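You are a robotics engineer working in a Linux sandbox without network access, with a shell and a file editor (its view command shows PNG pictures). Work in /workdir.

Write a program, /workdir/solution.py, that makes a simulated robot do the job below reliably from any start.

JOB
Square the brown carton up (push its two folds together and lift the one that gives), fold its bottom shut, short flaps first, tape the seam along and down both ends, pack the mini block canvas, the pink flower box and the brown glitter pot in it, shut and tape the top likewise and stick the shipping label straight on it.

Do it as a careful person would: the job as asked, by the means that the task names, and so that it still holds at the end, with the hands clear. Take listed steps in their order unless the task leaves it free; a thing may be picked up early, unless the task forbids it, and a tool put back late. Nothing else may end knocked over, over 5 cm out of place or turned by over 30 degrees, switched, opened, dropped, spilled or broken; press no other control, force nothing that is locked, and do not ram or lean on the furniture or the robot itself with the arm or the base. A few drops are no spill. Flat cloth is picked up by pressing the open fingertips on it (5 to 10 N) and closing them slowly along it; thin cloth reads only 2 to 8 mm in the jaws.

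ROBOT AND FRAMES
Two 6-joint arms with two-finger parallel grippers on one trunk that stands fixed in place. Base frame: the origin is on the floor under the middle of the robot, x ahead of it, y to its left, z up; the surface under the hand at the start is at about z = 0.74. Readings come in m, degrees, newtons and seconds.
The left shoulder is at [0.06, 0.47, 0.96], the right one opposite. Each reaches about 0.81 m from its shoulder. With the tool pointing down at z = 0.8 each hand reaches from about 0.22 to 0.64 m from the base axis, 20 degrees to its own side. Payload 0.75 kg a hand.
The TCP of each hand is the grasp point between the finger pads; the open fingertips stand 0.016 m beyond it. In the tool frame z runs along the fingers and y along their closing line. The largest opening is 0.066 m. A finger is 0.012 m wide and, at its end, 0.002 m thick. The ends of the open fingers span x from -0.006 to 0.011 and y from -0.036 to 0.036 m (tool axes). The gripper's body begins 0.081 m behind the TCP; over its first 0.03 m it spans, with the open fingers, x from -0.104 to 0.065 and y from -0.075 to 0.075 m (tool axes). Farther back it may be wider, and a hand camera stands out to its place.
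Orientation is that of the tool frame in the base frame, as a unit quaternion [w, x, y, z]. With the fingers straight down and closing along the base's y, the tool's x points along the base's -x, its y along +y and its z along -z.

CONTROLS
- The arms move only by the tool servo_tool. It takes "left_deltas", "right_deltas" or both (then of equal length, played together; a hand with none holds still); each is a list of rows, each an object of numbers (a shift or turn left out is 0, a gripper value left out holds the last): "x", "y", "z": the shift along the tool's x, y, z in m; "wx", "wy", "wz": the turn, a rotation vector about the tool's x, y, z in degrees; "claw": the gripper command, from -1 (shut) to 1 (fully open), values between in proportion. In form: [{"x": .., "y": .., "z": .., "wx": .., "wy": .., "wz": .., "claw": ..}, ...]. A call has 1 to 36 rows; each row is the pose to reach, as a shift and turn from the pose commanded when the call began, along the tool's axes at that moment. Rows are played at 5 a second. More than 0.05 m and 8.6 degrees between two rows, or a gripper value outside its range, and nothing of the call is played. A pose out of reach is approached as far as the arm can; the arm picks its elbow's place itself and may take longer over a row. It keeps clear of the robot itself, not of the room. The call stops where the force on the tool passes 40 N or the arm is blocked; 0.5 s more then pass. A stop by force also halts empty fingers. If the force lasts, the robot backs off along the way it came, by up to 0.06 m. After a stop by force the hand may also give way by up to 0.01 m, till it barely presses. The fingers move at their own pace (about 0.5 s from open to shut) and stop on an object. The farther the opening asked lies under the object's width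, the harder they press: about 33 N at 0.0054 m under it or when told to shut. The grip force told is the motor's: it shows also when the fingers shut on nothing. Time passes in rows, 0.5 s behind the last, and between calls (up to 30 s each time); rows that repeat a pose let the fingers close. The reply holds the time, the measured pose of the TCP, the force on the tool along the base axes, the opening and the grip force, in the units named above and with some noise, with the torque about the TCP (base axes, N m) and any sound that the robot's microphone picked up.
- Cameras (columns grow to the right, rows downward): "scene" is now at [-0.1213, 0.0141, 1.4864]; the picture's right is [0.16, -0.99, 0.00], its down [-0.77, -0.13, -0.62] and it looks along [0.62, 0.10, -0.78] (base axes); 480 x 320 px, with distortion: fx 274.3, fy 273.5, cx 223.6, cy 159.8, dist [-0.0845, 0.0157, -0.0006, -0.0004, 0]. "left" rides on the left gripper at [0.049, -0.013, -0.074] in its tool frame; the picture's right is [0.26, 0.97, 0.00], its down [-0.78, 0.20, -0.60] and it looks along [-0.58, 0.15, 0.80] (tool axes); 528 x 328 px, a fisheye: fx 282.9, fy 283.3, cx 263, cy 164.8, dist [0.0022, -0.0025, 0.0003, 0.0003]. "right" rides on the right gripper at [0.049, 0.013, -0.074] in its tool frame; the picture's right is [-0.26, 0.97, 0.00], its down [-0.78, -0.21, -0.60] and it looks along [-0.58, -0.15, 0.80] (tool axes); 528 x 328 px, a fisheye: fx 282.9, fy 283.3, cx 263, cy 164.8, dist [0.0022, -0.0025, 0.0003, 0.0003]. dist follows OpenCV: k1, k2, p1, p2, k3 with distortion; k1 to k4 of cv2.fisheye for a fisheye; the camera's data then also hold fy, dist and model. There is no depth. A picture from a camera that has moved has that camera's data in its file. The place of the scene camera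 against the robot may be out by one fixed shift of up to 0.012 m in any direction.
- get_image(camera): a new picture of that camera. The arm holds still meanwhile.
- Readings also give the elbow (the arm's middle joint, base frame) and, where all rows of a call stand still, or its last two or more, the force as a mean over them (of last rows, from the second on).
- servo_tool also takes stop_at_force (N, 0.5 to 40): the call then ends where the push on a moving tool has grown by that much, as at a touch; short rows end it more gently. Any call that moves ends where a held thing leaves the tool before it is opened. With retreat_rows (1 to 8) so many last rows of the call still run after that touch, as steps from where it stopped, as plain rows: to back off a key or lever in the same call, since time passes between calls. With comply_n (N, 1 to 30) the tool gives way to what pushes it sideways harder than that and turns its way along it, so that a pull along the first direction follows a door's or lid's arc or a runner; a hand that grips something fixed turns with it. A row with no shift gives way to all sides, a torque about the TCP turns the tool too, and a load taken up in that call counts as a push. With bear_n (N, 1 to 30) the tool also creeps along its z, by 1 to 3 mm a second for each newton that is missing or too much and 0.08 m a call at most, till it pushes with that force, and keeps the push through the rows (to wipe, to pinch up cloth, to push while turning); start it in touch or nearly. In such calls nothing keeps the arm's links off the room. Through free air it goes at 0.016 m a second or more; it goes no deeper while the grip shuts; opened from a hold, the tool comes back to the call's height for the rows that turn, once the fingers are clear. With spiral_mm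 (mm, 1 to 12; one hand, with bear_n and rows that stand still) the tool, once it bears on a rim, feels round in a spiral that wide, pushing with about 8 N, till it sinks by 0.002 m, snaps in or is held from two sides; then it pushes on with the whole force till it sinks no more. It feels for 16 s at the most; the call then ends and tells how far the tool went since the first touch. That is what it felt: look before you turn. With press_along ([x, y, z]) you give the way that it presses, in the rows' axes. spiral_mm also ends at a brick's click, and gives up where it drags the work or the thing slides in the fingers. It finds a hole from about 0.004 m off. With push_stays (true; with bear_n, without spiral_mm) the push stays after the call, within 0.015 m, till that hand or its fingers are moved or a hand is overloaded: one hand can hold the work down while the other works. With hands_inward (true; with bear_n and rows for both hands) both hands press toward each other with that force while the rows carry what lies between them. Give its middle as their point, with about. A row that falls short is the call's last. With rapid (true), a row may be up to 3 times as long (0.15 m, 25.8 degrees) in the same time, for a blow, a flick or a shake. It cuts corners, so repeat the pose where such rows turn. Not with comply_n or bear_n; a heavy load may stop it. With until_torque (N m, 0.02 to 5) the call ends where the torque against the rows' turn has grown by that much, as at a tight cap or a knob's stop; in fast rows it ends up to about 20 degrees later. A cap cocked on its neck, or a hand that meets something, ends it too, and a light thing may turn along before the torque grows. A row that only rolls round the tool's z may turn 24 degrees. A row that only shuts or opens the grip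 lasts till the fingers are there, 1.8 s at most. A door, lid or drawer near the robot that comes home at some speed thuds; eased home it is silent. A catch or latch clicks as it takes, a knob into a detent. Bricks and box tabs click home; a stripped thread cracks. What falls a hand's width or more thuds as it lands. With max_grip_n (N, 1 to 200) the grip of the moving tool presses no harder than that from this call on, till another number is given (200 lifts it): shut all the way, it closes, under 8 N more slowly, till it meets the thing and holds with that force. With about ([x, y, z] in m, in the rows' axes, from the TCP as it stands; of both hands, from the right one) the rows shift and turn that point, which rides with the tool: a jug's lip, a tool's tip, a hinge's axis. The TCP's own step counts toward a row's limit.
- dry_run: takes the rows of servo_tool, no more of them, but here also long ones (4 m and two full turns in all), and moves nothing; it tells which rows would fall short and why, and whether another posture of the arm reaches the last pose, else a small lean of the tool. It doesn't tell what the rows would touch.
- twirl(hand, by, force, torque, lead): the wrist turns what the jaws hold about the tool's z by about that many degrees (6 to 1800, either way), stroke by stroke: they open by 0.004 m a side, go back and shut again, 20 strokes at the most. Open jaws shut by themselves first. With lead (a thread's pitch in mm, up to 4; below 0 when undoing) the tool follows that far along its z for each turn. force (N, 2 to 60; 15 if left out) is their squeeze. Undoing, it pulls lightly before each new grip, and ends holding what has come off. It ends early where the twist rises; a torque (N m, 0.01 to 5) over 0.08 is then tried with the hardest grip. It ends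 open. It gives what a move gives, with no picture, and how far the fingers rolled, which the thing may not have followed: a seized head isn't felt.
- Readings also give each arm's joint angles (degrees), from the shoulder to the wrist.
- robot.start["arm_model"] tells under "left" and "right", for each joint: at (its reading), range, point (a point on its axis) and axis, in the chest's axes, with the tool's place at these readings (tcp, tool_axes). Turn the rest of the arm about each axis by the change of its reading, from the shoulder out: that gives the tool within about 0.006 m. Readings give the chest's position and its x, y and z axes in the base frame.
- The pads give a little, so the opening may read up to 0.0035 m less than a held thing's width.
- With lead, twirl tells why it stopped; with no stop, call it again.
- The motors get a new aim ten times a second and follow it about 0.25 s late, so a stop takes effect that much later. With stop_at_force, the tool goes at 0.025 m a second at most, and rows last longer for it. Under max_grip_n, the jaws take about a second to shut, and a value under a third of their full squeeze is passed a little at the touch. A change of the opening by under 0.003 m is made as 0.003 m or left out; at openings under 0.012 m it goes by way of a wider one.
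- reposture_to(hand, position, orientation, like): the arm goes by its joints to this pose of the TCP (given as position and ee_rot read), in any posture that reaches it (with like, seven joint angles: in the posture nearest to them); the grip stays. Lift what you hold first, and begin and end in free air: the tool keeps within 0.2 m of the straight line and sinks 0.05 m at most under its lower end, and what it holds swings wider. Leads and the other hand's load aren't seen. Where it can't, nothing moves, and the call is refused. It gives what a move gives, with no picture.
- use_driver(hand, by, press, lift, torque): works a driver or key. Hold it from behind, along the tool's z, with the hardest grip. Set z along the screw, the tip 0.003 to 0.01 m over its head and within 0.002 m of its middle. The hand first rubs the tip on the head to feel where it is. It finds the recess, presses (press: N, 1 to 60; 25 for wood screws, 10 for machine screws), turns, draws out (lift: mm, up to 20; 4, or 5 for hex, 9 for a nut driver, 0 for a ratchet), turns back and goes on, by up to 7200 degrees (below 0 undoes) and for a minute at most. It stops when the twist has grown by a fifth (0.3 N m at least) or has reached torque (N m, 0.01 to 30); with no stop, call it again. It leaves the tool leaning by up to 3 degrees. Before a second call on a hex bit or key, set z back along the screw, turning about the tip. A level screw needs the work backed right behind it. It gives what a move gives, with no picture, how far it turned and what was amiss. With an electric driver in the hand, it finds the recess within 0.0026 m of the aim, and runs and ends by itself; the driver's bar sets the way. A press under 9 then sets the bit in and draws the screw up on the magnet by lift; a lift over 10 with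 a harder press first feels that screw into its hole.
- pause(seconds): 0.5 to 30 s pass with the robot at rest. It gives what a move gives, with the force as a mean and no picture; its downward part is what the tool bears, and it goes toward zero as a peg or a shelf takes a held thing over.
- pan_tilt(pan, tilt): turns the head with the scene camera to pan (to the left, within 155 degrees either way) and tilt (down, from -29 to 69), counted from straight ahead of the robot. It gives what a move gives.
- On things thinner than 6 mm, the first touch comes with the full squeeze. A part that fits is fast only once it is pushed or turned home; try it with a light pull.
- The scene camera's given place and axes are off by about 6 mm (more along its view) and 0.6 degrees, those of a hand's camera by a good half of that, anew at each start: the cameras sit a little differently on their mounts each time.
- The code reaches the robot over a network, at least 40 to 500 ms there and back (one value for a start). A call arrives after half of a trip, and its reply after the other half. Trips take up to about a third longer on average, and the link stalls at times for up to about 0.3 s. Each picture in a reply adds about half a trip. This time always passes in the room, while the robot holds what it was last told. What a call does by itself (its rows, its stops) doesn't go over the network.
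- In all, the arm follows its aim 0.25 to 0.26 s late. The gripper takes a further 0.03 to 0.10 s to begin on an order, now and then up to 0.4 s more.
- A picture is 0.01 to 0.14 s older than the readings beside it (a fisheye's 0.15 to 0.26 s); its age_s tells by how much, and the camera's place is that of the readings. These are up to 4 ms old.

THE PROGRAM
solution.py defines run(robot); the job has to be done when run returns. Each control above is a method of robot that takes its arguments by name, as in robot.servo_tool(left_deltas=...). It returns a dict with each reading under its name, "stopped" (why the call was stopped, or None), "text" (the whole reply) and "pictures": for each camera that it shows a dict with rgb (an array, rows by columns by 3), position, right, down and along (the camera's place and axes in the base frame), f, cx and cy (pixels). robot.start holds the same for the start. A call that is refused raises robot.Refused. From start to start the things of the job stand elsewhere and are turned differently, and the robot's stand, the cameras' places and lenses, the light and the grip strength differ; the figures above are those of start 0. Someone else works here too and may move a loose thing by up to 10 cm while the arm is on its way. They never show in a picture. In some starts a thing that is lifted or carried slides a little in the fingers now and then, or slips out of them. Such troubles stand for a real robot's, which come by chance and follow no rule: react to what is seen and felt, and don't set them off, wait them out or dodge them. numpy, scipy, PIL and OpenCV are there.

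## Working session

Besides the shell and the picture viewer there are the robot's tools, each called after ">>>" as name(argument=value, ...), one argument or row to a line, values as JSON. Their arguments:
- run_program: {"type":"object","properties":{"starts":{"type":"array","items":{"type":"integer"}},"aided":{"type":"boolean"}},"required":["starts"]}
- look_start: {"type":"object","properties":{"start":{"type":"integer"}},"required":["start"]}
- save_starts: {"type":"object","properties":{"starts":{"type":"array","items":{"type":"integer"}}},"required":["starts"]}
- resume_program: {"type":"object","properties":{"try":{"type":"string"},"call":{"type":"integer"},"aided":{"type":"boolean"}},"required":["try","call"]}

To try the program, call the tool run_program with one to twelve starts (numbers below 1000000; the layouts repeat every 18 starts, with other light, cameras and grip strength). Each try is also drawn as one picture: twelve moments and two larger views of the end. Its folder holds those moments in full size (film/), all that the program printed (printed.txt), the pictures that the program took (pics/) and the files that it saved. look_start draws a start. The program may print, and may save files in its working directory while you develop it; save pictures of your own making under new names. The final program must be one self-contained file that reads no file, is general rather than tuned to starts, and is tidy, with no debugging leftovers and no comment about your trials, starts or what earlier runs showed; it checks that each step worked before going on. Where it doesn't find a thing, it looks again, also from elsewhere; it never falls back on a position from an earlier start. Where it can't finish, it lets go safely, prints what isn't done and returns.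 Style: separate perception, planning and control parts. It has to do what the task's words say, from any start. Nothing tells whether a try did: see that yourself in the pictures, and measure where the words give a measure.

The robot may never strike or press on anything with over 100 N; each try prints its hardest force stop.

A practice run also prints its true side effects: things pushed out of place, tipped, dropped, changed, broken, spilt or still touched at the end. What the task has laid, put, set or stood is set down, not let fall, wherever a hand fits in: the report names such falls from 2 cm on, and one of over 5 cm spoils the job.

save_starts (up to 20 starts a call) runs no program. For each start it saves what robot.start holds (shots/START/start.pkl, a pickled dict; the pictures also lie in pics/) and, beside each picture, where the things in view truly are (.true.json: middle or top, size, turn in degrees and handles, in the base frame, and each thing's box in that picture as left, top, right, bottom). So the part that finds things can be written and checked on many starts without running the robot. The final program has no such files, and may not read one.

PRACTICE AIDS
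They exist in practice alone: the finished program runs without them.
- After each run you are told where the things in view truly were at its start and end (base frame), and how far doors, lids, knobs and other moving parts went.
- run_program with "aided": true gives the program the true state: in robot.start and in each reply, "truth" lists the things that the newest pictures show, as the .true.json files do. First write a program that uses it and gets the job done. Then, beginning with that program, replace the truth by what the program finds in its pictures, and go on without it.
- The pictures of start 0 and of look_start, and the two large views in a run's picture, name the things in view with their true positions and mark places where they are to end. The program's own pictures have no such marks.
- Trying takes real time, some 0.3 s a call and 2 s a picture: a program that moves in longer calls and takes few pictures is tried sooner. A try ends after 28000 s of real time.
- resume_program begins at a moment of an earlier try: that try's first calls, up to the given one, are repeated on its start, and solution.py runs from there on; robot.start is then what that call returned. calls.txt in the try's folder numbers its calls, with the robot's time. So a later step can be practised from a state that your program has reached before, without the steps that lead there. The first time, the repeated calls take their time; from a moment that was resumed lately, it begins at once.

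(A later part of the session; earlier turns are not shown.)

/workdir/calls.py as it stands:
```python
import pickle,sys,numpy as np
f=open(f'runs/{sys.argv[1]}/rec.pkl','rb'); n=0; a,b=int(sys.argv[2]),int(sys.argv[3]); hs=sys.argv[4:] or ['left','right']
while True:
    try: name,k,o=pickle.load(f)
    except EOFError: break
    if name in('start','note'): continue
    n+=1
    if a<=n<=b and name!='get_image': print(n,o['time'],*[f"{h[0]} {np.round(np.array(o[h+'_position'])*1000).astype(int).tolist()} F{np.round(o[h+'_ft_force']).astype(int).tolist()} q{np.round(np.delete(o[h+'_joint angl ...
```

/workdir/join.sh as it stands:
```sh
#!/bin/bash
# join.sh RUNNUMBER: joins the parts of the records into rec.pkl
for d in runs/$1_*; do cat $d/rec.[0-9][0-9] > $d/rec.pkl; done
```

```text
truly, parts that move: brown carton left bottom flap turns from 90 (shut) to 0 (open) degrees: 0 at the start, 0 to 163.4 on the way, 89.8 at the end; brown carton front bottom flap turns from 90 (shut) to 0 (open) degrees: 0 at the start, -0.2 to 90.4 on the way, 90.1 at the end; brown carton left wall turns from 90 (shut) to 0 (open) degrees: 2 at the start, 2 to 135 on the way, 87.6 at the end; brown carton back bottom flap turns from 90 (shut) to 0 (open) degrees: 0 at the start, -0.6 to 90.5 on the way, 90 at the end; brown carton back wall turns from 90 (shut) to 0 (open) degrees: 178 at the start, 45 to 178 on the way, 92.4 at the end; brown carton left top flap turns from 90 (shut) to 0 (open) degrees: 0 at the start, 0 to 166.9 on the way, 96.6 at the end; brown carton front top flap turns from 90 (shut) to 0 (open) degrees: 0 at the start, -1.1 to 90.4 on the way, 90.4 at the end; brown carton back top flap turns from 90 (shut) to 0 (open) degrees: 0 at the start, -1.8 to 90.4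 on the way, 90.3 at the end

start 73: the program ran to its end; ended at 1440 s after 676 calls; force stops 0; side effects: none; picture: runs/132_start73/film.png
truly, at the start (base frame, m): brown carton middle [0.413, -0.122, 0.742], turned -94.0 degrees; mini block canvas middle [0.299, 0.066, 0.757], turned -100.0 degrees; brown carton inside top [0.363, -0.119, 0.823], turned -94.0 degrees; pink flower box middle [0.326, 0.215, 0.757], turned 162.0 degrees; brown glitter pot middle [0.41, 0.093, 0.76], turned -63.0 degrees; shipping label middle [0.556, 0.092, 0.815], turned -69.0 degrees; brown carton left bottom flap middle [0.323, -0.086, 0.748], turned to 0.0 degrees (shut 90.0, open 0.0); brown carton front bottom flap middle [0.317, -0.116, 0.742], turned to 0.0 degrees (shut 90.0, open 0.0); brown carton left wall middle [0.415, -0.092, 0.748], turned to 2.0 degrees (shut 90.0, open 0.0); brown carton back bottom flap middle [0.306, -0.275, 0.751], turned to 0.0 degrees (shut 90.0, open 0.0); label feeder middle [0.58, 0.102, 0.777], turned -69.0 degrees; brown carton back wall middle [0.402, -0.282, 0.751], turned to 178.0 degrees (shut 90.0, open 0.0); brown carton left top flap middle [0.507, -0.099, 0.748], turned to 0.0 degrees (shut 90.0, open 0.0); brown carton front top flap middle [0.509, -0.129, 0.742], turned to 0.0 degrees (shut 90.0, open 0.0); brown carton back top flap middle [0.498, -0.289, 0.751], turned to 0.0 degrees (shut 90.0, open 0.0); carton leaflet middle [0.666, -0.206, 0.873], turned -90.0 degrees
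truly, at the end (base frame, m): brown carton middle [0.457, -0.17, 0.797], turned -68.0 degrees; shipping label middle [0.347, -0.213, 0.855], turned -159.0 degrees; red tape gun middle [0.408, -0.522, 0.769], turned 7.0 degrees; brown carton right top flap middle [0.408, -0.271, 0.845], turned to 95.2 degrees (shut 90.0, open 0.0); brown carton right wall middle [0.425, -0.307, 0.797], turned to 87.6 degrees (shut 90.0, open 0.0); brown carton back top flap middle [0.346, -0.223, 0.853], turned to 90.3 degrees (shut 90.0, open 0.0); brown carton back wall middle [0.308, -0.238, 0.797], turned to 92.4 degrees (shut 90.0, open 0.0); brown carton front top flap middle [0.419, -0.185, 0.853], turned to 90.4 degrees (shut 90.0, open 0.0); brown carton left top flap middle [0.357, -0.137, 0.845], turned to 95.5 degrees (shut 90.0, open 0.0); label feeder middle [0.58, 0.102, 0.777], turned -69.0 degrees; brown carton left wall middle [0.34, -0.101, 0.797], turned to 87.6 degrees (shut 90.0, open 0.0)
truly, parts that move: brown carton left bottom flap turns from 90 (shut) to 0 (open) degrees: 0 at the start, 0 to 167 on the way, 89.7 at the end; brown carton front bottom flap turns from 90 (shut) to 0 (open) degrees: 0 at the start, 0 to 90.5 on the way, 90 at the end; brown carton left wall turns from 90 (shut) to 0 (open) degrees: 2 at the start, 2 to 135 on the way, 87.6 at the end; brown carton back bottom flap turns from 90 (shut) to 0 (open) degrees: 0 at the start, 0 to 90.5 on the way, 90 at the end; brown carton back wall turns from 90 (shut) to 0 (open) degrees: 178 at the start, 45 to 178 on the way, 92.4 at the end; brown carton left top flap turns from 90 (shut) to 0 (open) degrees: 0 at the start, 0 to 172 on the way, 95.5 at the end; brown carton front top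 flap turns from 90 (shut) to 0 (open) degrees: 0 at the start, -1 to 90.4 on the way, 90.4 at the end; brown carton back top flap turns from 90 (shut) to 0 (open) degrees: 0 at the start, -1.8 to 90.4 on the way, 90.3 at the end

start 74: the program ran to its end; ended at 1409 s after 774 calls; force stops 1, the hardest at 40 N; side effects: none; picture: runs/132_start74/film.png
truly, at the start (base frame, m): brown carton middle [0.442, -0.074, 0.742], turned -91.0 degrees; mini block canvas middle [0.443, 0.181, 0.757], turned -56.0 degrees; brown carton inside top [0.392, -0.073, 0.823], turned -91.0 degrees; pink flower box middle [0.431, 0.28, 0.757], turned 92.0 degrees; brown glitter pot middle [0.542, 0.116, 0.76], turned 159.0 degrees; shipping label middle [0.549, 0.256, 0.815], turned -94.0 degrees; brown carton left bottom flap middle [0.35, -0.042, 0.748], turned to 0.0 degrees (shut 90.0, open 0.0); brown carton front bottom flap middle [0.346, -0.072, 0.742], turned to 0.0 degrees (shut 90.0, open 0.0); brown carton left wall middle [0.442, -0.044, 0.748], turned to 2.0 degrees (shut 90.0, open 0.0); brown carton back bottom flap middle [0.342, -0.232, 0.751], turned to 0.0 degrees (shut 90.0, open 0.0); brown carton back wall middle [0.438, -0.234, 0.751], turned to 178.0 degrees (shut 90.0, open 0.0); brown carton left top flap middle [0.535, -0.046, 0.748], turned to 0.0 degrees (shut 90.0, open 0.0); brown carton front top flap middle [0.538, -0.076, 0.742], turned to 0.0 degrees (shut 90.0, open 0.0); brown carton back top flap middle [0.535, -0.236, 0.751], turned to 0.0 degrees (shut 90.0, open 0.0); label feeder middle [0.575, 0.254, 0.777], turned -94.0 degrees; carton leaflet middle [0.715, -0.061, 0.873], turned -95.0 degrees
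truly, at the end (base frame, m): brown carton middle [0.462, -0.167, 0.797], turned -66.0 degrees; shipping label middle [0.355, -0.212, 0.855], turned -156.0 degrees; brown carton right top flap middle [0.416, -0.268, 0.846], turned to 94.7 degrees (shut 90.0, open 0.0); brown carton right wall middle [0.433, -0.305, 0.797], turned to 87.6 degrees (shut 90.0, open 0.0); brown carton back top flap middle [0.352, -0.222, 0.853], turned to 90.3 degrees (shut 90.0, open 0.0); brown carton back wall middle [0.315, -0.238, 0.797], turned to 92.4 degrees (shut 90.0, open 0.0); red tape gun middle [0.541, -0.427, 0.769], turned 1.0 degrees; label feeder middle [0.575, 0.254, 0.777], turned -94.0 degrees; brown carton front top flap middle [0.425, -0.183, 0.853], turned to 90.4 degrees (shut 90.0, open 0.0); brown carton left top flap middle [0.361, -0.136, 0.845], turned to 96.2 degrees (shut 90.0, open 0.0); brown carton left wall middle [0.344, -0.1, 0.797], turned to 87.6 degrees (shut 90.0, open 0.0)
truly, parts that move: brown carton left bottom flap turns from 90 (shut) to 0 (open) degrees: 0 at the start, 0 to 164.5 on the way, 89.7 at the end; brown carton front bottom flap turns from 90 (shut) to 0 (open) degrees: 0 at the start, -0.2 to 90.5 on the way, 90.1 at the end; brown carton left wall turns from 90 (shut) to 0 (open) degrees: 2 at the start, 2 to 135 on the way, 87.6 at the end; brown carton back bottom flap turns from 90 (shut) to 0 (open) degrees: 0 at the start, -0.7 to 90.4 on the way, 90.1 at the end; brown carton back wall turns from 90 (shut) to 0 (open) degrees: 178 at the start, 45 to 178 on the way, 92.4 at the end; brown carton left top flap turns from 90 (shut) to 0 (open) degrees: 0 at the start, 0 to 164.8 on the way, 96.2 at the end; brown carton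 front top flap turns from 90 (shut) to 0 (open) degrees: 0 at the start, -0.7 to 90.5 on the way, 90.4 at the end; brown carton back top flap turns from 90 (shut) to 0 (open) degrees: 0 at the start, -1.8 to 90.4 on the way, 90.3 at the end
trouble: the tape is not all on
```

```bash
cd /workdir && grep -n "" runs/132_start65/log.txt | grep -i -E "trouble|step|pot|pack|==" | cut -c1-200 | head -60
```

```text
1:== look_round t=0 n=0
10:   see n=54 er pot [0.399 0.072] 0 s0.76 err[-0.  7.  0.] 0
11:== square t=117 n=54
16:   see n=59 er pot [0.399 0.072] 0 s0.75 err[-0.  7.  0.] 0
17:   see n=60 er pot [0.399 0.072] 0 s0.75 err[-0.  7.  0.] 0
18:   see n=62 er pot* [0.401 0.071] 0 s0.79 err[2. 6. 0.] 0
22:   see n=76 er pot [0.417 0.243] -120 s0.81 err[-3.  8.  0.] 0
30:== turn_up_bottom t=224 n=105
36:== fold_short_flaps t=270 n=124
52:== fold_long_flaps t=368 n=169
63:== tape t=448 n=203
128:== turn_up_top t=632 n=297
146:== pack_canvas t=762 n=354
149:   see n=357 er pot [0.417 0.243] -120 s0.82 err[-3.  8.  0.] 0
158:== pack_box t=835 n=388
160:   see n=390 er pot [0.417 0.243] -120 s0.82 err[-3.  8.  0.] 0
171:== pack_pot t=931 n=430
173:   see n=432 er pot [0.417 0.243] -120 s0.82 err[-3.  8.  0.] 0
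174:   see n=434 er pot* [0.42  0.242] -120 s0.80 err[0. 7. 0.] 0
176:TROUBLE n=438 t=947 a hand was stopped (stopped in row 4 (left hand): the held thing left the tool; the commanded pose is now the measured one)
181:== fold_short_flaps2 t=966 n=447
197:== fold_long_flaps2 t=1064 n=492
208:== tape2 t=1148 n=526
274:== take_label t=1340 n=621
280:== stick_label t=1358 n=631
285:== end t=1422 n=655
```

```bash
cd /workdir && cat src/job.py
```

```text
# ======================================================================================
# The job
# ======================================================================================

# Where each hand's camera looks at the flat carton from, and how the hand is rolled, to show the errors of all joints.
CALIBRATION_EYES = {
    "right": [((0.27, -0.40, 1.03), 60), ((0.25, -0.32, 0.98), -60), ((0.24, -0.16, 0.99), 60), ((0.48, -0.21, 1.0), 30),
              ((0.45, -0.15, 1.04), -30), ((0.33, -0.25, 1.1), 0), ((0.42, -0.45, 0.98), 0), ((0.46, -0.45, 0.93), -60)],
    "left": [((0.32, 0.15, 0.99), -60), ((0.39, 0.09, 1.06), -60), ((0.23, 0.04, 1.0), -60), ((0.24, 0.01, 1.03), 60),
             ((0.34, 0.05, 1.0), 0), ((0.51, 0.10, 0.99), 30), ((0.42, 0.10, 0.95), -30), ((0.30, 0.10, 1.12), 90)]}
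MIDDLE = vec(0.48, -0.15, TABLE)
TRIES = 5
MISHAPS = Trouble, ValueError, LookupError, cv2.error  # the latter come of pictures that show nothing to work on


class Worker:
    """Looks for things, and takes the hands along plans."""

    def __init__(self, robot):
        self.bot = Bot(robot)
        self.planner = Planner(self.bot.arms)
        self.table, self.head, self.things, self.pot_fell = {}, np.zeros(6), {}, False

    @property
    def carton(self):
        return self.things[CARTON]

    def note(self, name, thing):
        self.things[name] = thing
        self.planner.things[name] = thing.blocks()
        return thing

    def shot(self, camera):
        view = self.bot.picture(camera)
        if camera in HANDS:
            return Shot(view.on_arm(self.bot.arms[camera]), self.table[camera])
        arms = [self.planner.body(hand, self.bot.posture(hand), self.bot.gap(hand)) for hand in HANDS]
        return Shot(view.moved(self.head), self.table[camera], arms)

    def spot(self, name, shot, span=0.12, turn=24):
        """The thing if the shot shows it, else None."""
        if name == POT and self.pot_fell and shot.view.fisheye:
            thing, score = locate_fallen(shot, self.things[name], span)
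        else:
            thing, score = locate(shot, self.things[name], span, turn)
        return self.note(name, thing) if score > 0.3 else None

    def find(self, name, span=0.12, turn=24):
        """Looks for a thing with the head, then with the hands out of the way, then with the hands' cameras."""
        if self.spot(name, self.shot("scene"), span, turn):
            return self.things[name]
        self.park()
        if self.spot(name, self.shot("scene"), max(span, 0.3), 90):
            return self.things[name]
        for hand, x in itertools.product(HANDS, (0.3, 0.45)):
            pose = looking(hand, vec(x, 0.3 * SIDE[hand] - 0.1, 1.12), at_height(self.things[name].p, TABLE))
            if hand in self.table and self.planner.worth([leg(**{hand: pose})]) > 0:
                self.go(hand, [pose])
                pale = [self.things[other] for other in (LEAFLET, LABEL) if other != name and other in self.planner.things]
                found = self.spot(name, self.shot(hand).without(pale), 0.25, 90)
                self.park(hand)
                if found:
                    return found
        raise Trouble(f"the {name} is nowhere to be seen")

    def sure(self, thing, *rivals):
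        """How far the head's picture shows a thing rather than any of its rivals."""
        shot = self.shot("scene").masked(thing.colour)
        return min(favours(shot, thing, rival) for rival in rivals)

    def recognise(self, *cartons):
        """Looks which of these the carton is like now. Their outlines are much alike, so in doubt it has the side up that it should."""
        shot, up = self.shot("scene"), self.carton.up
        fits = [locate(shot, carton, 0.12, 32) for carton in cartons]
        return self.note(CARTON, max(fits, key=lambda fit: fit[1] + 0.06 * (up in ("front", "top") and fit[0].up == up))[0])

    def back_off(self, hand, *offsets):
        """Shifts a hand as far as it reaches."""
        with contextlib.suppress(Trouble):
            self.bot.shift(hand, *offsets, step=0.015)

    def lift_out(self):
        """If the right hand reaches down into the carton, takes it straight up out of it."""
        aim, box = self.bot.aim("right"), self.carton.blocks()[0]
        if aim.R[2, 2] < -0.85 and box.distance(aim.p[None])[0] < 0:
            if not len(self.planner.load["right"]):
                self.bot.grip("right", OPEN)
            self.back_off("right", Z * (corners(box)[:, 2].max() + 0.06 - aim.p[2]))

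    def let_go(self):
        """Takes the empty hands off whatever they touch, and parks them."""
        hands = [hand for hand in HANDS if not len(self.planner.load[hand])]
        for hand in hands:
            if self.planner.clearance(hand, [self.bot.posture(hand)], OPEN) < 0.015:
                back = -self.bot.aim(hand).R[:, 2] * 0.03
                self.back_off(hand, back + Z * 0.005, back + Z * 0.06)
        self.park(*hands)

    def go(self, hand, poses):
        """Takes the hand round all things to the first of the poses, in a posture that suits the others too."""
        bot, planner = self.bot, self.planner
        end, gap = planner.track(hand, poses, bot.posture(hand)).joints[0], poses[0].gap
        other = planner.body(OTHER[hand], bot.posture(OTHER[hand]), OPEN)
        bot.mind_wrist(hand)
        for again in range(6 if bot.arms[hand].margin(end) > -2 else 0):
            why = bot.travel(hand, planner.route(hand, bot.posture(hand), end, OPEN if gap is None else gap, other), gap)
            if not why and np.abs(bot.readings(hand) + bot.arms[hand].offset - end).max() < 8:
                return
            bot.resync(hand)
            if again % 2 and not bot.now["stopped"] and planner.clearance(hand, [bot.posture(hand), end], OPEN) > 0.06:
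                with contextlib.suppress(Trouble):
                    bot.swing_to(hand, end)
        raise Trouble(f"the {hand} hand does not get to {np.round(poses[0].p, 2)}")

    def park(self, *hands):
        for hand in hands or HANDS:
            if np.linalg.norm(self.bot.aim(hand).p - HOME[hand].p) > 0.01:
                self.go(hand, [HOME[hand]])

    def approach(self, plan):
        for hand, poses in joined(plan).items():
            self.go(hand, poses)

    def follow(self, plan, **options):
        """Takes the hands through the legs of a plan."""
        for ways, pace in plan:
            why = self.bot.move(**ways, **pace, **options)
            if why:
                raise Trouble(f"a hand was stopped ({why})")

    def choose(self, options, make, ignore=()):
        """The plan for the best of the options."""
        value, arguments = self.planner.best(options, make, ignore)
        if value < -0.5:
            raise Trouble("the hands have no room or no reach for it")
        return arguments

    def begin(self, name, make):
        """Brings the hands to the start of the plan make(thing), and returns the plan unless the thing has moved meanwhile."""
        for _ in range(4):
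            old = self.find(name)
            self.approach(make(old))
            thing = self.spot(name, self.shot("scene")) or old
            if moved(old, thing) < 0.012:
                return make(thing)
            self.park()
        raise Trouble(f"the {name} keeps moving")


class Job(Worker):
    """The steps of the job; each ends with a check that it has worked."""

    def __init__(self, robot):
        super().__init__(robot)
        self.slip = self.gun_home = self.taken = self.label_skew = None
        self.failures, self.gape, self.drift, self.pry = 0, 0.0, 0.0, 0.0

    def attempt(self, step, *arguments):
        """Does a step, and again after a failure, from hands that are empty and clear."""
        for self.failures in range(TRIES):
            try:
                return step(*arguments)
            except MISHAPS as trouble:
                last = trouble
                self.recover()
        raise last

    @property
    def aside(self):
        """Once a step has failed twice, it is aimed a little to either side."""
        return (0, 0, 0.007, -0.007, 0)[self.failures]

    def recover(self):
        for action in (self.withdraw_gun, self.lift_out, self.put_item_back, self.let_go, self.put_gun_back, self.park,
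                       lambda: self.find(CARTON, 0.25, 56)):
            with contextlib.suppress(*MISHAPS):
                action()

    def look_round(self):
        """Finds the things on the table, and how the arms and the cameras are off."""
        self.bot.call("pan_tilt", pan=-10, tilt=48)
        self.planner.things["unseen"] = [Block.spanning((0.62, -1, 0), (1, 1, 1.0)), Block.spanning((0, -1, 0), (1, 1, 0.84))]
        self.park()
        self.table["scene"] = table_colour([self.bot.picture("scene")])
        self.things = {CARTON: Flat(MIDDLE, 90), GUN: Gun.lying(MIDDLE - Y * 0.33, 0),
                       LABEL: Label(at_height(MIDDLE + Y * 0.3, Label.FED), 0), LEAFLET: Leaflet(MIDDLE + X * 0.18, 0)}
        self.things.update({name: Item(MIDDLE + Y * 0.25, 0, name) for name in ITEMS})
        self.spot(LEAFLET, self.shot("scene"), 0.22, 32)
        self.calibrate()
        shot = self.shot("scene")
        self.spot(LEAFLET, shot)
        for name in (GUN, LABEL) + ITEMS:
            if not self.spot(name, shot, 0.3, 90 if name in ITEMS else 60):
                self.find(name, 0.4, 90)
        del self.planner.things["unseen"]

    def calibrate(self):
        for _ in range(3):
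            flat, views = self.find(CARTON, 0.26, 60), {hand: [] for hand in HANDS}
            for hand, eyes in CALIBRATION_EYES.items():
                for eye, roll in eyes:
                    pose = looking(hand, vec(*eye), flat.p, roll)
                    if self.planner.worth([leg(**{hand: pose})], ("unseen",)) > 0:
                        self.go(hand, [pose])
                        views[hand].append(self.bot.picture(hand))
                self.park(hand)
                self.table[hand] = table_colour(views[hand])
            scene = Shot(self.bot.picture("scene"), self.table["scene"])
            if moved(flat, self.find(CARTON)) < 0.005:
                arms, head, fit = calibrate(flat, scene, {hand: [Shot(v, self.table[hand]) for v in views[hand]] for hand in HANDS})
                if fit > 0.55:
                    self.bot.arms.update(arms)
                    self.head = head
                    return
        raise Trouble("the cameras' pictures do not agree")

    def make_room(self):
        """Moves things that are in the way, and slides the flat carton to where both hands get at its folds."""
        if crowded(self.find(GUN, turn=60)):
            self.take_gun()
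            self.put_gun_back()
        for _ in range(4):
            flat = self.find(CARTON)
            goal, room = clearing(self.planner, flat, [self.find(name, turn=90) for name in ITEMS])
            blocking = [self.things[name] for name in ITEMS if leeway(self.things[name], *room) < 0.008]
            for item in sorted(blocking, key=lambda item: -item.p[1]):
                self.move_item("left", item.name, [(cost, p, yaw) for cost, p, yaw in OUT_OF_THE_WAY
                                                   if leeway(item._replace(p=p, yaw=yaw), *room) > 0.025])
            if moved(flat, goal) > 0.01:
                self.drag_carton(goal)
            elif not blocking:
                return

    def drag_carton(self, goal):
        """One hand hardly turns the carton as it slides it, so for a turn both take part if they can."""
        turn = abs(wrap(goal.yaw - self.carton.yaw))
        options = [(lean / 100 + 0.5 * (turn > 12), lean, {"right": 0.0}) for lean in (0, 6, 12)]
        if turn > 12 and isinstance(self.carton, Flat):
            options += [(0, 12, {"left": spot, "right": spot - 0.23}) for spot in (0.13, 0.155)]
        how = self.choose(options, lambda *how: dragging(self.carton, goal, *how), (CARTON, "table"))
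        self.follow(self.begin(CARTON, lambda carton: dragging(carton, goal, *how))[1:])
        self.note(CARTON, goal)
        self.park()
        self.find(CARTON)

    def take_item(self, hand, name, how_for):
        """Grips an item; how_for(item) tells how, and that is returned."""
        for _ in range(4):
            old = self.find(name, turn=90)
            how = how_for(old)
            self.approach(picking(hand, old, *how))
            item = self.spot(name, self.shot(hand), 0.035, 12)
            if item and item.tipped == old.tipped and moved(old, item) < 0.02:
                self.follow(picking(hand, item, *how)[1:])
                self.bot.grip(hand, 0.0, 7, item.squeeze)
                if self.holds(hand, item):
                    grasp = grasp_of(item, *how)._replace(gap=None)
                    self.taken = hand, item, grasp
                    self.planner.load[hand] = (corners(item.blocks()[0]) - grasp.p) @ grasp.R
                    del self.planner.things[name]
                    return how
                self.release(hand)
            self.park(hand)
        raise Trouble(f"the {hand} hand gets no hold of the {name}")

    def holds(self, hand, item):
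        return abs(self.bot.gap(hand) + 0.002 - item.size[1]) < 0.007

    def release(self, hand, rise=0.07):
        self.taken, self.planner.load[hand] = None, np.zeros((0, 3))
        self.bot.grip(hand, OPEN, 4)
        self.bot.shift(hand, Z * rise, step=0.018)

    def put_item_back(self):
        """If a hand was stopped with an item, sets that down where it was taken."""
        if self.taken:
            hand, item, grasp = self.taken
            self.bot.call("pause", seconds=1.0)
            if self.bot.gap(hand) > 0.02:
                self.go(hand, [shifted(grasp, Z * 0.048)])
                self.follow([leg(**{hand: grasp}, step=0.012, hold=2)])
            elif item.name == POT:
                self.pot_fell = True
            self.note(item.name, item)
            self.release(hand)

    def move_item(self, hand, name, places):
        goals = []

        def how_for(item):
            value, (goal, *how) = moving(self.planner, hand, item, places)
            if value < -0.5:
                raise Trouble(f"the {hand} hand has no room or no reach for the {name}")
            goals.append(goal)
            return how

        how = self.take_item(hand, name, how_for)
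        self.follow(carrying(hand, self.things[name], goals[-1], *how))
        self.note(name, goals[-1])
        self.release(hand)
        self.park(hand)

    def square(self):
        """Squares the carton up. After a failure it is first pressed flat again, and the right fold is met higher or lower."""
        if self.failures:
            self.gape = max(self.gape, 0.0022 * (self.carton.angle > 0))
            self.drag_carton(Flat(at_height(self.carton.p + Y * 0.03 * sin(self.carton.angle), TABLE), self.carton.yaw))
        self.make_room()
        gape = self.gape + (0, 0.0007, -0.0007, 0.002, 0)[self.failures]
< truncated lines 310-445 >
...t")
            self.planner.load["right"] = np.zeros((0, 3))
        else:
            held = Gun.held(*slip)
            self.bot.bear("right", Gun.WEIGHT, held.at(Gun.CENTRE), held.at(Gun.ROLLER))
            self.planner.load["right"] = np.vstack([block.points(0.03) for block in held.blocks()])
            self.planner.things.pop(GUN, None)

    def look_at_gun(self):
        """Looks how the gun lies in the hand."""
        self.carry_gun(gun_slip(self.shot("scene"), self.bot.where("right"), self.slip))

    def has_gun(self, shot):
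        """Whether the gun lies in the hand so that it can be worked with."""
        return self.slip[1] < 8 and seated(shot, self.bot.where("right"))

    def take_gun(self):
        for _ in range(5):
            old = self.find(GUN, turn=60)
            self.approach(taking_gun(old))
            gun = self.spot(GUN, self.shot("right"), 0.035, 12)
            if gun and moved(old, gun) < 0.02:
                self.gun_home = self.gun_home or gun
                gun = gun.nudged(gun.R[:, 0] * ((old.p - gun.p) @ gun.R[:, 0] / 2 + 0.003))
                self.follow(taking_gun(gun)[1:])
                self.bot.shift("right", Z * np.clip((self.bot.now["right_ft_force"][2] - 8) / 2500, 0, 0.003))
                self.bot.grip("right", 0.0, 4)
                self.carry_gun(np.zeros(3))
                stopped = self.bot.shift("right", Z * 0.035, step=0.012, hold=1)
                self.look_at_gun()
                if not stopped and self.slip[0] < 0.009 and self.has_gun(self.shot("right")):
                    return
                self.lay_gun(gun)
            self.park("right")
        raise Trouble("the right hand gets no hold of the tape gun")

    def lay_gun(self, place):
        if self.bot.gap("right") > 0.01:
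            self.approach(laying_down(place, *self.slip))
            self.look_at_gun()
            plan = laying_down(place, *self.slip)
            self.follow(plan[:2])
            self.carry_gun(None)
            self.follow(plan[2:], despite=SPRINGING)
            self.note(GUN, place)
        self.carry_gun(None)
        self.note(GUN, self.things[GUN])
        self.bot.grip("right", 0.053, 3)
        self.back_off("right", Z * 0.1)

    def withdraw_gun(self):
        """If the hand was stopped with the gun at the carton, takes it off so far that the tape tears; the other hand holds on."""
        if self.slip is not None:
            s, z = self.roller()
            if abs(s) < END + 0.04 and -0.08 < z < 0.03:
                if not self.bot.push["left"].any():
                    with contextlib.suppress(Trouble):
                        self.follow(pressing_corner(self.carton))
                out = self.carton.along * np.sign(s)
                for by in (out * 0.03 * (z < 0), Z * (max(0.0, -z) + 0.06), Z * 0.03 - out * 0.13):
                    self.back_off("right", by)

    def put_gun_back(self):
        """Lays the gun where it lay; while the carton has yet to be turned over, no nearer to it than leaves room for that."""
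        if self.slip is None:
            return
        aside = np.clip(self.gun_home.p[1] + 0.5, 0, 0.08) if self.carton.up != "top" else 0.0
        place = self.gun_home.nudged((0, -aside, 0))
        for _ in range(3):
            if self.slip is not None:
                self.lay_gun(place)
            self.park("right")
            gun = self.find(GUN, turn=60)
            if apart(gun.p, place.p) < 0.03 and abs(wrap(gun.yaw - place.yaw)) < 18:
                return
            self.take_gun()
        raise Trouble("the tape gun is not back in its place")

    def roll(self, places, step=0.006):
        """Takes the gun's roller through places; returns what was heard meanwhile."""
        self.bot.listen()
        aimed = self.carton._replace(p=self.carton.at(0, -self.drift, 0))
        self.follow([leg(right=[rolling(aimed, Gun.held(*self.slip, self.pry), *place) for place in places], step=step, turn=4, hold=2)])
        return self.bot.listen()

    def gun_at(self, pose):
        return Gun.held(*self.slip, self.pry).placed(pose.p, pose.R)

    def roller(self):
        """How far along the seam and above the lid the gun's roller is, going by the arm's readings."""
        p = self.gun_at(self.bot.where("right")).at(Gun.ROLLER) - self.carton.at(0, 0, LID)
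        return p @ self.carton.along, p[2]

    def steer(self):
        """Looks how far across the seam the roller is from where it is aimed, to allow for that from now on."""
        shot = self.shot("right")
        if self.roller()[1] > 0 and not self.has_gun(shot):
            raise Trouble("the tape gun has slipped in the hand")
        aimed = (self.gun_at(self.bot.aim("right")).at(Gun.ROLLER) - self.carton.p) @ np.cross(self.carton.along, Z)
        seen = off_seam(shot, self.carton, self.gun_at(self.bot.where("right")))
        self.drift += np.clip(seen - aimed - self.drift, -0.012, 0.012)

    def roll_up(self):
        """Presses the roller on the right end until tape is heard to come off, and rolls up step by step.

        Where the gun gives, the hand follows up to keep its push.
        """
        heard = ""
        for way in ("touch", "insist", "climb"):
            for s, *rest in TAPE_WAY[way]:
                if way != "insist" or "rip" not in heard:
                    heard += self.roll([(s + np.clip(ROLLED + self.roller()[0] - 0.008, 0, 0.008), *rest)])
        return heard

    def roll_down(self):
        """Rolls down the left end step by step. Where the gun pries the jaws, the hand rolls against it to keep its push.

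        That is done again until tape is heard to come off all the way, and from lower if the roller hung on the edge.
        """
        options = [(0, 18), (0.1, 22), (0.3, 26), (0.5, 30), (0.8, 34)]
        way = descent(*self.choose(options, lambda tilt: taping(self.carton, self.slip, tilt), (CARTON,)))
        top = 0.0
        for again in range(4):
            if again:
                self.roll([(way[0][0], self.roller()[1], *way[0][2:])])
            places = [(s, min(z, top), *rest) for s, z, *rest in way]
            self.roll(places[:3])
            heard = ""
            for place in places[3:]:
                self.pry = np.clip(self.pry + np.clip((ROLLED - self.roller()[0]) / 0.0016, -2, 6), 0, MOST_PRY)
                heard += self.roll([place])
            if self.roller()[1] > -0.033:
                top = places[2][1] - 0.007
            elif again and "rip" in heard:
                return
            self.steer()

    def lay_tape(self):
        """Rolls tape up the right end, along the seam and down the left end, while the left hand holds the carton."""
        if moved(self.carton, self.find(CARTON)) > 0.03:
            raise Trouble("the carton has moved under the hand")
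        self.approach(taping(self.carton, self.slip))
        self.pry = self.drift = 0.0
        self.roll(TAPE_WAY["hover"], 0.015)
        self.look_at_gun()
        self.steer()
        self.roll(TAPE_WAY["come"], 0.015)
        heard = self.roll_up()
        if (self.bot.where("right").p - self.bot.aim("right").p) @ self.carton.along > 0.025:
            raise Trouble("the carton gives way to the tape gun")
        if "rip" not in heard + self.roll(TAPE_WAY["mount"]):
            raise Trouble("the tape does not stick")
        self.bot.shift("left", Z * 0.03 + self.carton.along * 0.015, step=0.01)
        self.follow([leg(left=holding_corner(self.carton, 0.03))])
        for place in TAPE_WAY["cross"]:
            self.steer()
            self.roll([place])
        self.look_at_gun()
        self.follow(pressing_corner(self.carton))
        self.steer()
        self.roll(TAPE_WAY["round"])
        self.roll_down()
        self.cut_tape()
        self.back_off("left", Z * 0.025 + self.carton.along * 0.02)
        self.park("left")

    def cut_tape(self):
        """Raises the gun's handle until its blade is heard to cut, and takes the gun away."""
        with contextlib.suppress(Trouble):
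            for place in TAPE_WAY["cut"]:
                if "snap" in self.roll([place]):
                    break
        self.pry = self.drift = 0.0
        self.roll(TAPE_WAY["leave"], 0.015)

    def is_taped(self):
        """Whether the flaps stay shut, and tape shows all along the seam and on both ends."""
        carton, across = self.find(CARTON), np.cross(self.carton.along, Z)
        shot = self.shot("scene")
        found = [taped(shot, np.array([carton.at(s, 0, LID) for s in np.linspace(-0.1, 0.1, 11)]), across)]
        for hand in HANDS:
            options = [(abs(far - 0.14) + abs(high - 0.06), far, high) for far in (0.14, 0.11, 0.17) for high in (0.06, 0.1, 0.14)]
            self.approach(at_tails(carton, hand, *self.choose(options, lambda *how: at_tails(carton, hand, *how))))
            tail = np.array([carton.at(SIDE[hand] * END, 0, LID - z) for z in np.arange(0.012, 0.08, 0.006)])
            found.append(taped(self.shot(hand), tail, across))
            self.park(hand)
        length = 7 if self.failures < 2 else 5
        return found[0].min() > 0.2 and all(tail[:2].min() > 0.35 and tail[:length].min() > 0.13 for tail in found[1:])

    def tape(self):
        self.straighten(TAPING)
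        self.hold_shut()
        self.take_gun()
        self.lay_tape()
        self.put_gun_back()
        if not self.is_taped():
            raise Trouble("the tape is not all on")

    def is_packed(self, name):
        """Whether the right hand's camera sees an item in the carton."""
        carton = self.find(CARTON)
        self.approach(over_opening(carton))
        shown = area_inside(self.shot("right"), carton, self.things[name].colour)
        self.park("right")
        return shown > 0.0018

    def free_item(self, name):
        """If the left hand has no room at an item, moves its nearest neighbour away; and takes it off the carton's place."""
        item, things = self.find(name, turn=90), self.planner.things
        if self.planner.best(grasp_options(item), lambda *how: picking("left", item, *how), (name,))[0] < 0.1:
            neighbours = [other for other in (CARTON, *ITEMS) if other != name and other in things]
            nearest = min(neighbours, key=lambda other: nearness(item.blocks(), things[other]))
            if nearest == CARTON:
                self.shift_carton("top", away_from(item))
            else:
                self.move_item("left", nearest, OUT_OF_THE_WAY)
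        if nearness(item.blocks(), WORK_ROOM) < 0:
            self.move_item("left", name, OUT_OF_THE_WAY)

    def pack(self, name):
        """The left hand passes an item on by way of the table, and the right one sets it into the carton."""
        def how_for(item):
            turn = 15 - item.yaw if item.round else 180 * round((15 - item.yaw) / 180)
            return self.choose([(0, turn, STOWING_LEAN)], lambda *how: picking("right", item, *how), ITEMS)

        if self.failures:
            if self.is_packed(name):
                self.planner.things.pop(name, None)
                return
            self.free_item(name)
        self.straighten(PACKING)
        for other in ITEMS:
            if other != name and other in self.planner.things and nearness(self.find(other, turn=90).blocks(), RELAY_ROOM) < 0:
                self.move_item("left", other, OUT_OF_THE_WAY)
        self.move_item("left", name, relays(self.planner, self.things[name]))
        self.take_item("right", name, how_for)
        start = self.bot.aim("right")
        self.follow([leg(right=shifted(start, Z * 0.04), step=0.012),
                     leg(right=start._replace(p=at_height(start.p, self.carton.p[2] + LEGS + 0.06)))])
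        plan = stowing(self.find(CARTON), self.things[name], self.aside)
        self.follow(plan)
        self.release("right", (plan[0].ways["right"][0].p - self.bot.aim("right").p)[2])
        if not self.is_packed(name):
            raise Trouble(f"the {name} is not seen in the carton")

    def grip_label(self, skew):
        """Grips the label's free end; less far in if the jaws have caught the feeder's edge as well."""
        self.follow(self.begin(LABEL, lambda label: taking_label(label, skew))[1:2])
        for bite in LABEL_BITES:
            self.follow(taking_label(self.things[LABEL], skew, bite)[2:3], despite=SPRINGING)
            self.bot.grip("left", 0.0, 4)
            if self.bot.gap("left") < 0.0022:
                return self.things[LABEL]
            self.bot.grip("left", 0.018)
        raise Trouble("the jaws do not get the label alone")

    def take_label(self):
        self.straighten(LABELLING)
        label = self.find(LABEL)
        skew, = self.choose([(k / 10, -7.5 * k) for k in range(6)], lambda skew: taking_label(label, skew), (LABEL,))
        label = self.grip_label(skew)
        self.follow(taking_label(label, skew)[3:], despite=SPRINGING)
        if locate(self.shot("scene"), label, 0.02, 8)[1] > 0.3:
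            raise Trouble("the label is still on its feeder")
        self.label_skew, hand = skew, self.bot.aim("left")
        self.planner.load["left"] = np.array([heading(label.yaw) * far + heading(label.yaw + 90) * side - Z * sag for side in (-0.04, 0.04)
                                              for far, sag in ((0.05, 0.03), (0.1, 0.0), (0.08, 0.07))]) @ hand.R

    def stick_label(self):
        if self.label_skew is not None:
            plan = self.begin(CARTON, lambda carton: labelling(label_on(carton), self.label_skew))
            self.label_skew, self.planner.load["left"] = None, np.zeros((0, 3))
            self.follow(plan, despite=SPRINGING)
        self.park()
        carton = self.find(CARTON)
        self.note(LABEL, label_on(carton))
        label = self.spot(LABEL, self.shot("scene"), 0.04, 20)
        if not label or abs(wrap(label.yaw - carton.yaw)) > 6:
            raise Trouble("the label is not seen straight on the carton")

    def steps(self):
        """Each step: what it is called, its method and its arguments."""
        def shutting(end):
            return [(f"fold the short {end} flaps", self.fold_short_flaps), (f"fold the long {end} flaps", self.fold_long_flaps),
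                    (f"tape the {end}", self.tape)]

        return [("find the things", self.look_round), ("square the carton up", self.square),
                ("stand it bottom up", self.turn_up, "bottom"), *shutting("bottom"), ("turn it over", self.turn_up, "top"),
                *((f"pack the {name}", self.pack, name) for name in ITEMS), *shutting("top"),
                ("take the label", self.take_label), ("stick the label on", self.stick_label)]


def run(robot):
    job = Job(robot)
    steps = job.steps()
    for k, (_, *step) in enumerate(steps):
        try:
            job.attempt(*step)
        except MISHAPS as trouble:
            print(f"Stopped, because {trouble}. Not done: " + ", ".join(words for words, *_ in steps[k:]) + ".")
            return
    print("The job is done.")
```

```bash
cd /workdir && sed -n 171,181p runs/132_start65/log.txt | cut -c1-260; grep -n "def area_inside" -A22 src/sight.py; ./join.sh 132 >/dev/null 2>&1; python3 calls.py 132_start65 432 447 2>&1 | cut -c1-200; cat grab.py | head -30
```

```text
== pack_pot t=931 n=430
   see n=431 carton [ 0.383 -0.183] 98 s0.78 err[0. 8. 2.] 1 tilt0 bBf=90 bw=92 rBf=90 rw=88
   see n=432 er pot [0.417 0.243] -120 s0.82 err[-3.  8.  0.] 0
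   see n=434 er pot* [0.42  0.242] -120 s0.80 err[0. 7. 0.] 0
   !! call 438 STOP stopped in row 4 (left hand): the held thing left the tool; the commanded pose is now the measured one
TROUBLE n=438 t=947 a hand was stopped (stopped in row 4 (left hand): the held thing left the tool; the commanded pose is now the measured one)
   see n=443 carton [ 0.382 -0.184] 98 s0.78 err[-0.  8.  2.] 2 tilt0 bBf=90 bw=92 rBf=90 rw=88
   recovered n=443
   see n=444 carton [ 0.383 -0.183] 98 s0.77 err[0. 8. 2.] 1 tilt0 bBf=90 bw=92 rBf=90 rw=88
   inside {'teal': 51, 'pink': 85, 'orange': 30}
== fold_short_flaps2 t=966 n=447
358:def area_inside(shot, carton, colour):
359-    """How much of a level just above the open carton's floor shows a colour, in square metres."""
360-    cell = 0.002
361-    grid = np.array([[carton.at(s, n, 0.035 - LID) for n in np.arange(-0.075, 0.075, cell)] for s in np.arange(-0.1, 0.1, cell)])
362-    return sample(shot.like(colour) * shot.known, shot.view.project(grid), 0).sum() * cell ** 2
363-
364-
365-def watch_fingers(shots, place):
366-    """An observer of the open fingertips, which are the one thing that is dark in all of a hand's shots."""
367-    finger = np.array([(x, y, 0.016) for x in (0.0084, -0.0013) for y in (0.033, 0.035)]
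368-                      + [(x, y, -0.012) for x, wide in ((0.0144, 0.0455), (-0.0112, 0.0475)) for y in (0.0356, wide)])
369-    view = copy.copy(shots[0].view)
370-    view.rgb = np.sort([shot.view.rgb for shot in shots], axis=0)[-2]
371-    shot = Shot(view, np.full(3, Shot.GREY)).unmasked()
372-    return watch_outline(shot, ramp(shot.light, -0.4, -0.8), lambda x: [finger, finger * (1, -1, 1)], place)
373-
374-
375-def calibrate(flat, scene, shots):
376-    """Finds how the arms' joints and the cameras are off, from pictures of the flat carton.
377-
378-    Returns the arms as they truly are, the error of the scene camera, and the share of the edges that fit.
379-    """
380-    def watch(shot, place):
433 937.0 l [418 278 868] F[-9 4 1] q[24 16 107 10 53 -71] g66 r [314 -516 1017] F[6 0 4] q[-5 -30 128 -7 65 -7] g66 
435 939.3 l [418 236 811] F[-7 4 3] q[30 26 105 11 44 -67] g66 r [314 -516 1017] F[7 1 4] q[-5 -30 128 -7 65 -7] g66 
436 941.2 l [417 236 775] F[-2 1 4] q[30 30 106 12 40 -69] g66 r [314 -516 1017] F[6 0 4] q[-5 -30 128 -7 65 -7] g66 
437 944.1 l [418 235 775] F[0 0 4] q[30 30 106 12 39 -69] g50 r [314 -516 1017] F[7 0 4] q[-5 -30 128 -7 65 -7] g66 
438 946.6 l [418 235 824] F[0 0 0] q[30 24 104 10 47 -67] g26 r [314 -516 1017] F[-3 0 -2] q[-5 -30 128 -7 65 -7] g66 stopped in row 4 (left
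439 948.5 l [418 234 824] F[0 0 1] q[30 24 104 10 47 -67] g0 r [314 -516 1017] F[-3 -1 -2] q[-5 -30 128 -7 65 -7] g66 
440 950.1 l [418 234 824] F[0 0 0] q[30 24 104 10 47 -67] g66 r [314 -516 1017] F[-3 -1 -2] q[-5 -30 128 -7 65 -7] g66 
441 951.9 l [418 235 891] F[1 -1 -6] q[30 18 100 9 58 -64] g66 r [314 -516 1017] F[-3 0 -3] q[-5 -30 128 -7 65 -7] g66 
442 955.4 l [302 293 1000] F[7 -5 2] q[40 -22 126 -7 56 18] g66 r [314 -516 1017] F[-2 0 -2] q[-5 -30 128 -7 65 -7] g66 
445 960.9 l [302 293 1000] F[7 -6 2] q[40 -22 126 -7 56 18] g66 r [400 -229 1006] F[-9 -8 -4] q[43 22 73 -16 100 -56] g66 
447 966.2 l [302 293 1000] F[7 -5 3] q[40 -22 126 -7 56 18] g66 r [314 -514 1017] F[7 0 4] q[-5 -30 129 -7 64 -6] g66 
"""grab.py scale cols x0 y0 x1 y1 RUN:n[,n..] ... -> v/a.png from the pictures in rec.pkl"""
import pickle,sys,numpy as np,cv2
def calls(run):
    f=open(f'runs/{run}/rec.pkl','rb'); n=0
    while True:
        try: name,k,o=pickle.load(f)
        except Exception: return
        if name in('start','note'): continue
        n+=1; yield n,name,k,o
if __name__=='__main__':
    sc,cols=float(sys.argv[1]),int(sys.argv[2]); x0,y0,x1,y1=map(int,sys.argv[3:7]); ims=[]
    for a in sys.argv[7:]:
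        run,ns=a.split(':'); want=[range(int(v.split('-')[0]),int(v.split('-')[-1])+1) for v in ns.split(',')]
        for n,name,k,o in calls(run):
            if name=='get_image' and any(n in w for w in want):
                im=np.array(o['pictures'][k['camera']]['rgb'])
                im=cv2.resize(im[y0:y1,x0:x1] if k['camera']=='scene' else im,(int((x1-x0)*sc),int((y1-y0)*sc)),interpolation=cv2.INTER_CUBIC)
                ims.append(cv2.putText(im.copy(),f'{run[:3]}/{run[9:]} {n}',(2,12),0,.4,(255,255,0),1))
    ims+=[ims[0]*0]*(-len(ims)%cols)
    cv2.imwrite('v/a.png',np.vstack([np.hstack(ims[i:i+cols]) for i in range(0,len(ims),cols)])[...,::-1])
```

```bash
cd /workdir && grep -H "inside {" runs/13[0-2]*/log.txt runs/12[3679]*/log.txt | sed 's/runs\///; s/\/log.txt: *inside//' | awk '{print}' | tr -d "{}':," | awk '{k=$1; s[k]=s[k]" | "$3" "$5" "$7} END{for(k in s) print k s[k]}' | sort; python3 grab.py 1 2 0 0 528 328 132_start65:425-430,446 132_start67:400-447
```

```text
123_start109 | 40 3 12 | 44 53 20 | 44 26 48
123_start113 | 40 3 8 | 40 53 15 | 39 28 38
123_start144 | 38 2 7 | 33 45 13 | 37 19 37
123_start177 | 38 4 14 | 35 48 20 | 40 28 47
123_start24 | 41 2 6 | 38 50 12 | 42 25 37
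123_start45 | 41 3 7 | 42 57 13 | 43 57 12 | 42 28 41
126_start47 | 0 50 27 | 37 49 21 | 55 104 36 | 47 71 64
126_start48 | 39 4 9 | 45 54 15 | 43 29 42
126_start49 | 38 3 8 | 38 2 10 | 39 39 20 | 39 23 45
126_start50 | 37 2 7 | 33 51 14 | 41 23 41
126_start52 | 41 3 9 | 35 35 16 | 40 26 44
126_start53 | 40 4 8 | 44 58 11 | 42 29 39
126_start54 | 40 2 10 | 40 2 11 | 43 43 20 | 42 26 47
126_start55 | 40 2 9 | 45 54 18 | 45 55 16 | 44 24 44
126_start56 | 0 0 7 | 0 0 7 | 0 0 7
126_start57 | 41 2 8 | 42 55 14 | 42 26 42
127_start58 | 35 2 7 | 39 45 10 | 39 46 10 | 38 46 9 | 35 45 10
127_start59 | 37 2 9 | 33 48 18 | 37 24 45
127_start60 | 40 3 7 | 41 52 16 | 40 25 41
127_start61 | 40 2 8 | 44 48 15 | 43 48 15 | 44 51 17 | 44 31 42
127_start62 | 42 3 9 | 45 53 16 | 44 29 43
127_start63 | 40 3 10 | 42 52 19 | 42 26 43
129_start58 | 34 45 11 | 38 22 39
130_start58 | 38 37 12 | 38 23 40
131_start58 | 35 43 11 | 40 29 26
132_start64 | 38 2 8 | 36 47 16 | 43 27 41
132_start65 | 39 30 16 | 43 86 28 | 51 85 30
132_start66 | 40 2 6 | 45 49 12 | 41 24 40
132_start67 | 39 3 7 | 42 57 12 | 44 27 40
132_start68 | 39 3 7 | 42 53 14 | 41 28 41
132_start69 | 40 4 10 | 44 53 18 | 46 28 46
132_start70 | 42 3 9 | 39 47 18 | 38 27 45
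132_start71 | 41 2 9 | 41 46 19 | 42 22 45
132_start72 | 39 3 7 | 39 48 15 | 43 25 44
132_start73 | 40 4 8 | 52 59 12 | 47 29 43
132_start74 | 36 2 8 | 34 42 15 | 39 22 40
132_start78 | 34 2 8 | 33 44 17 | 39 25 43
```

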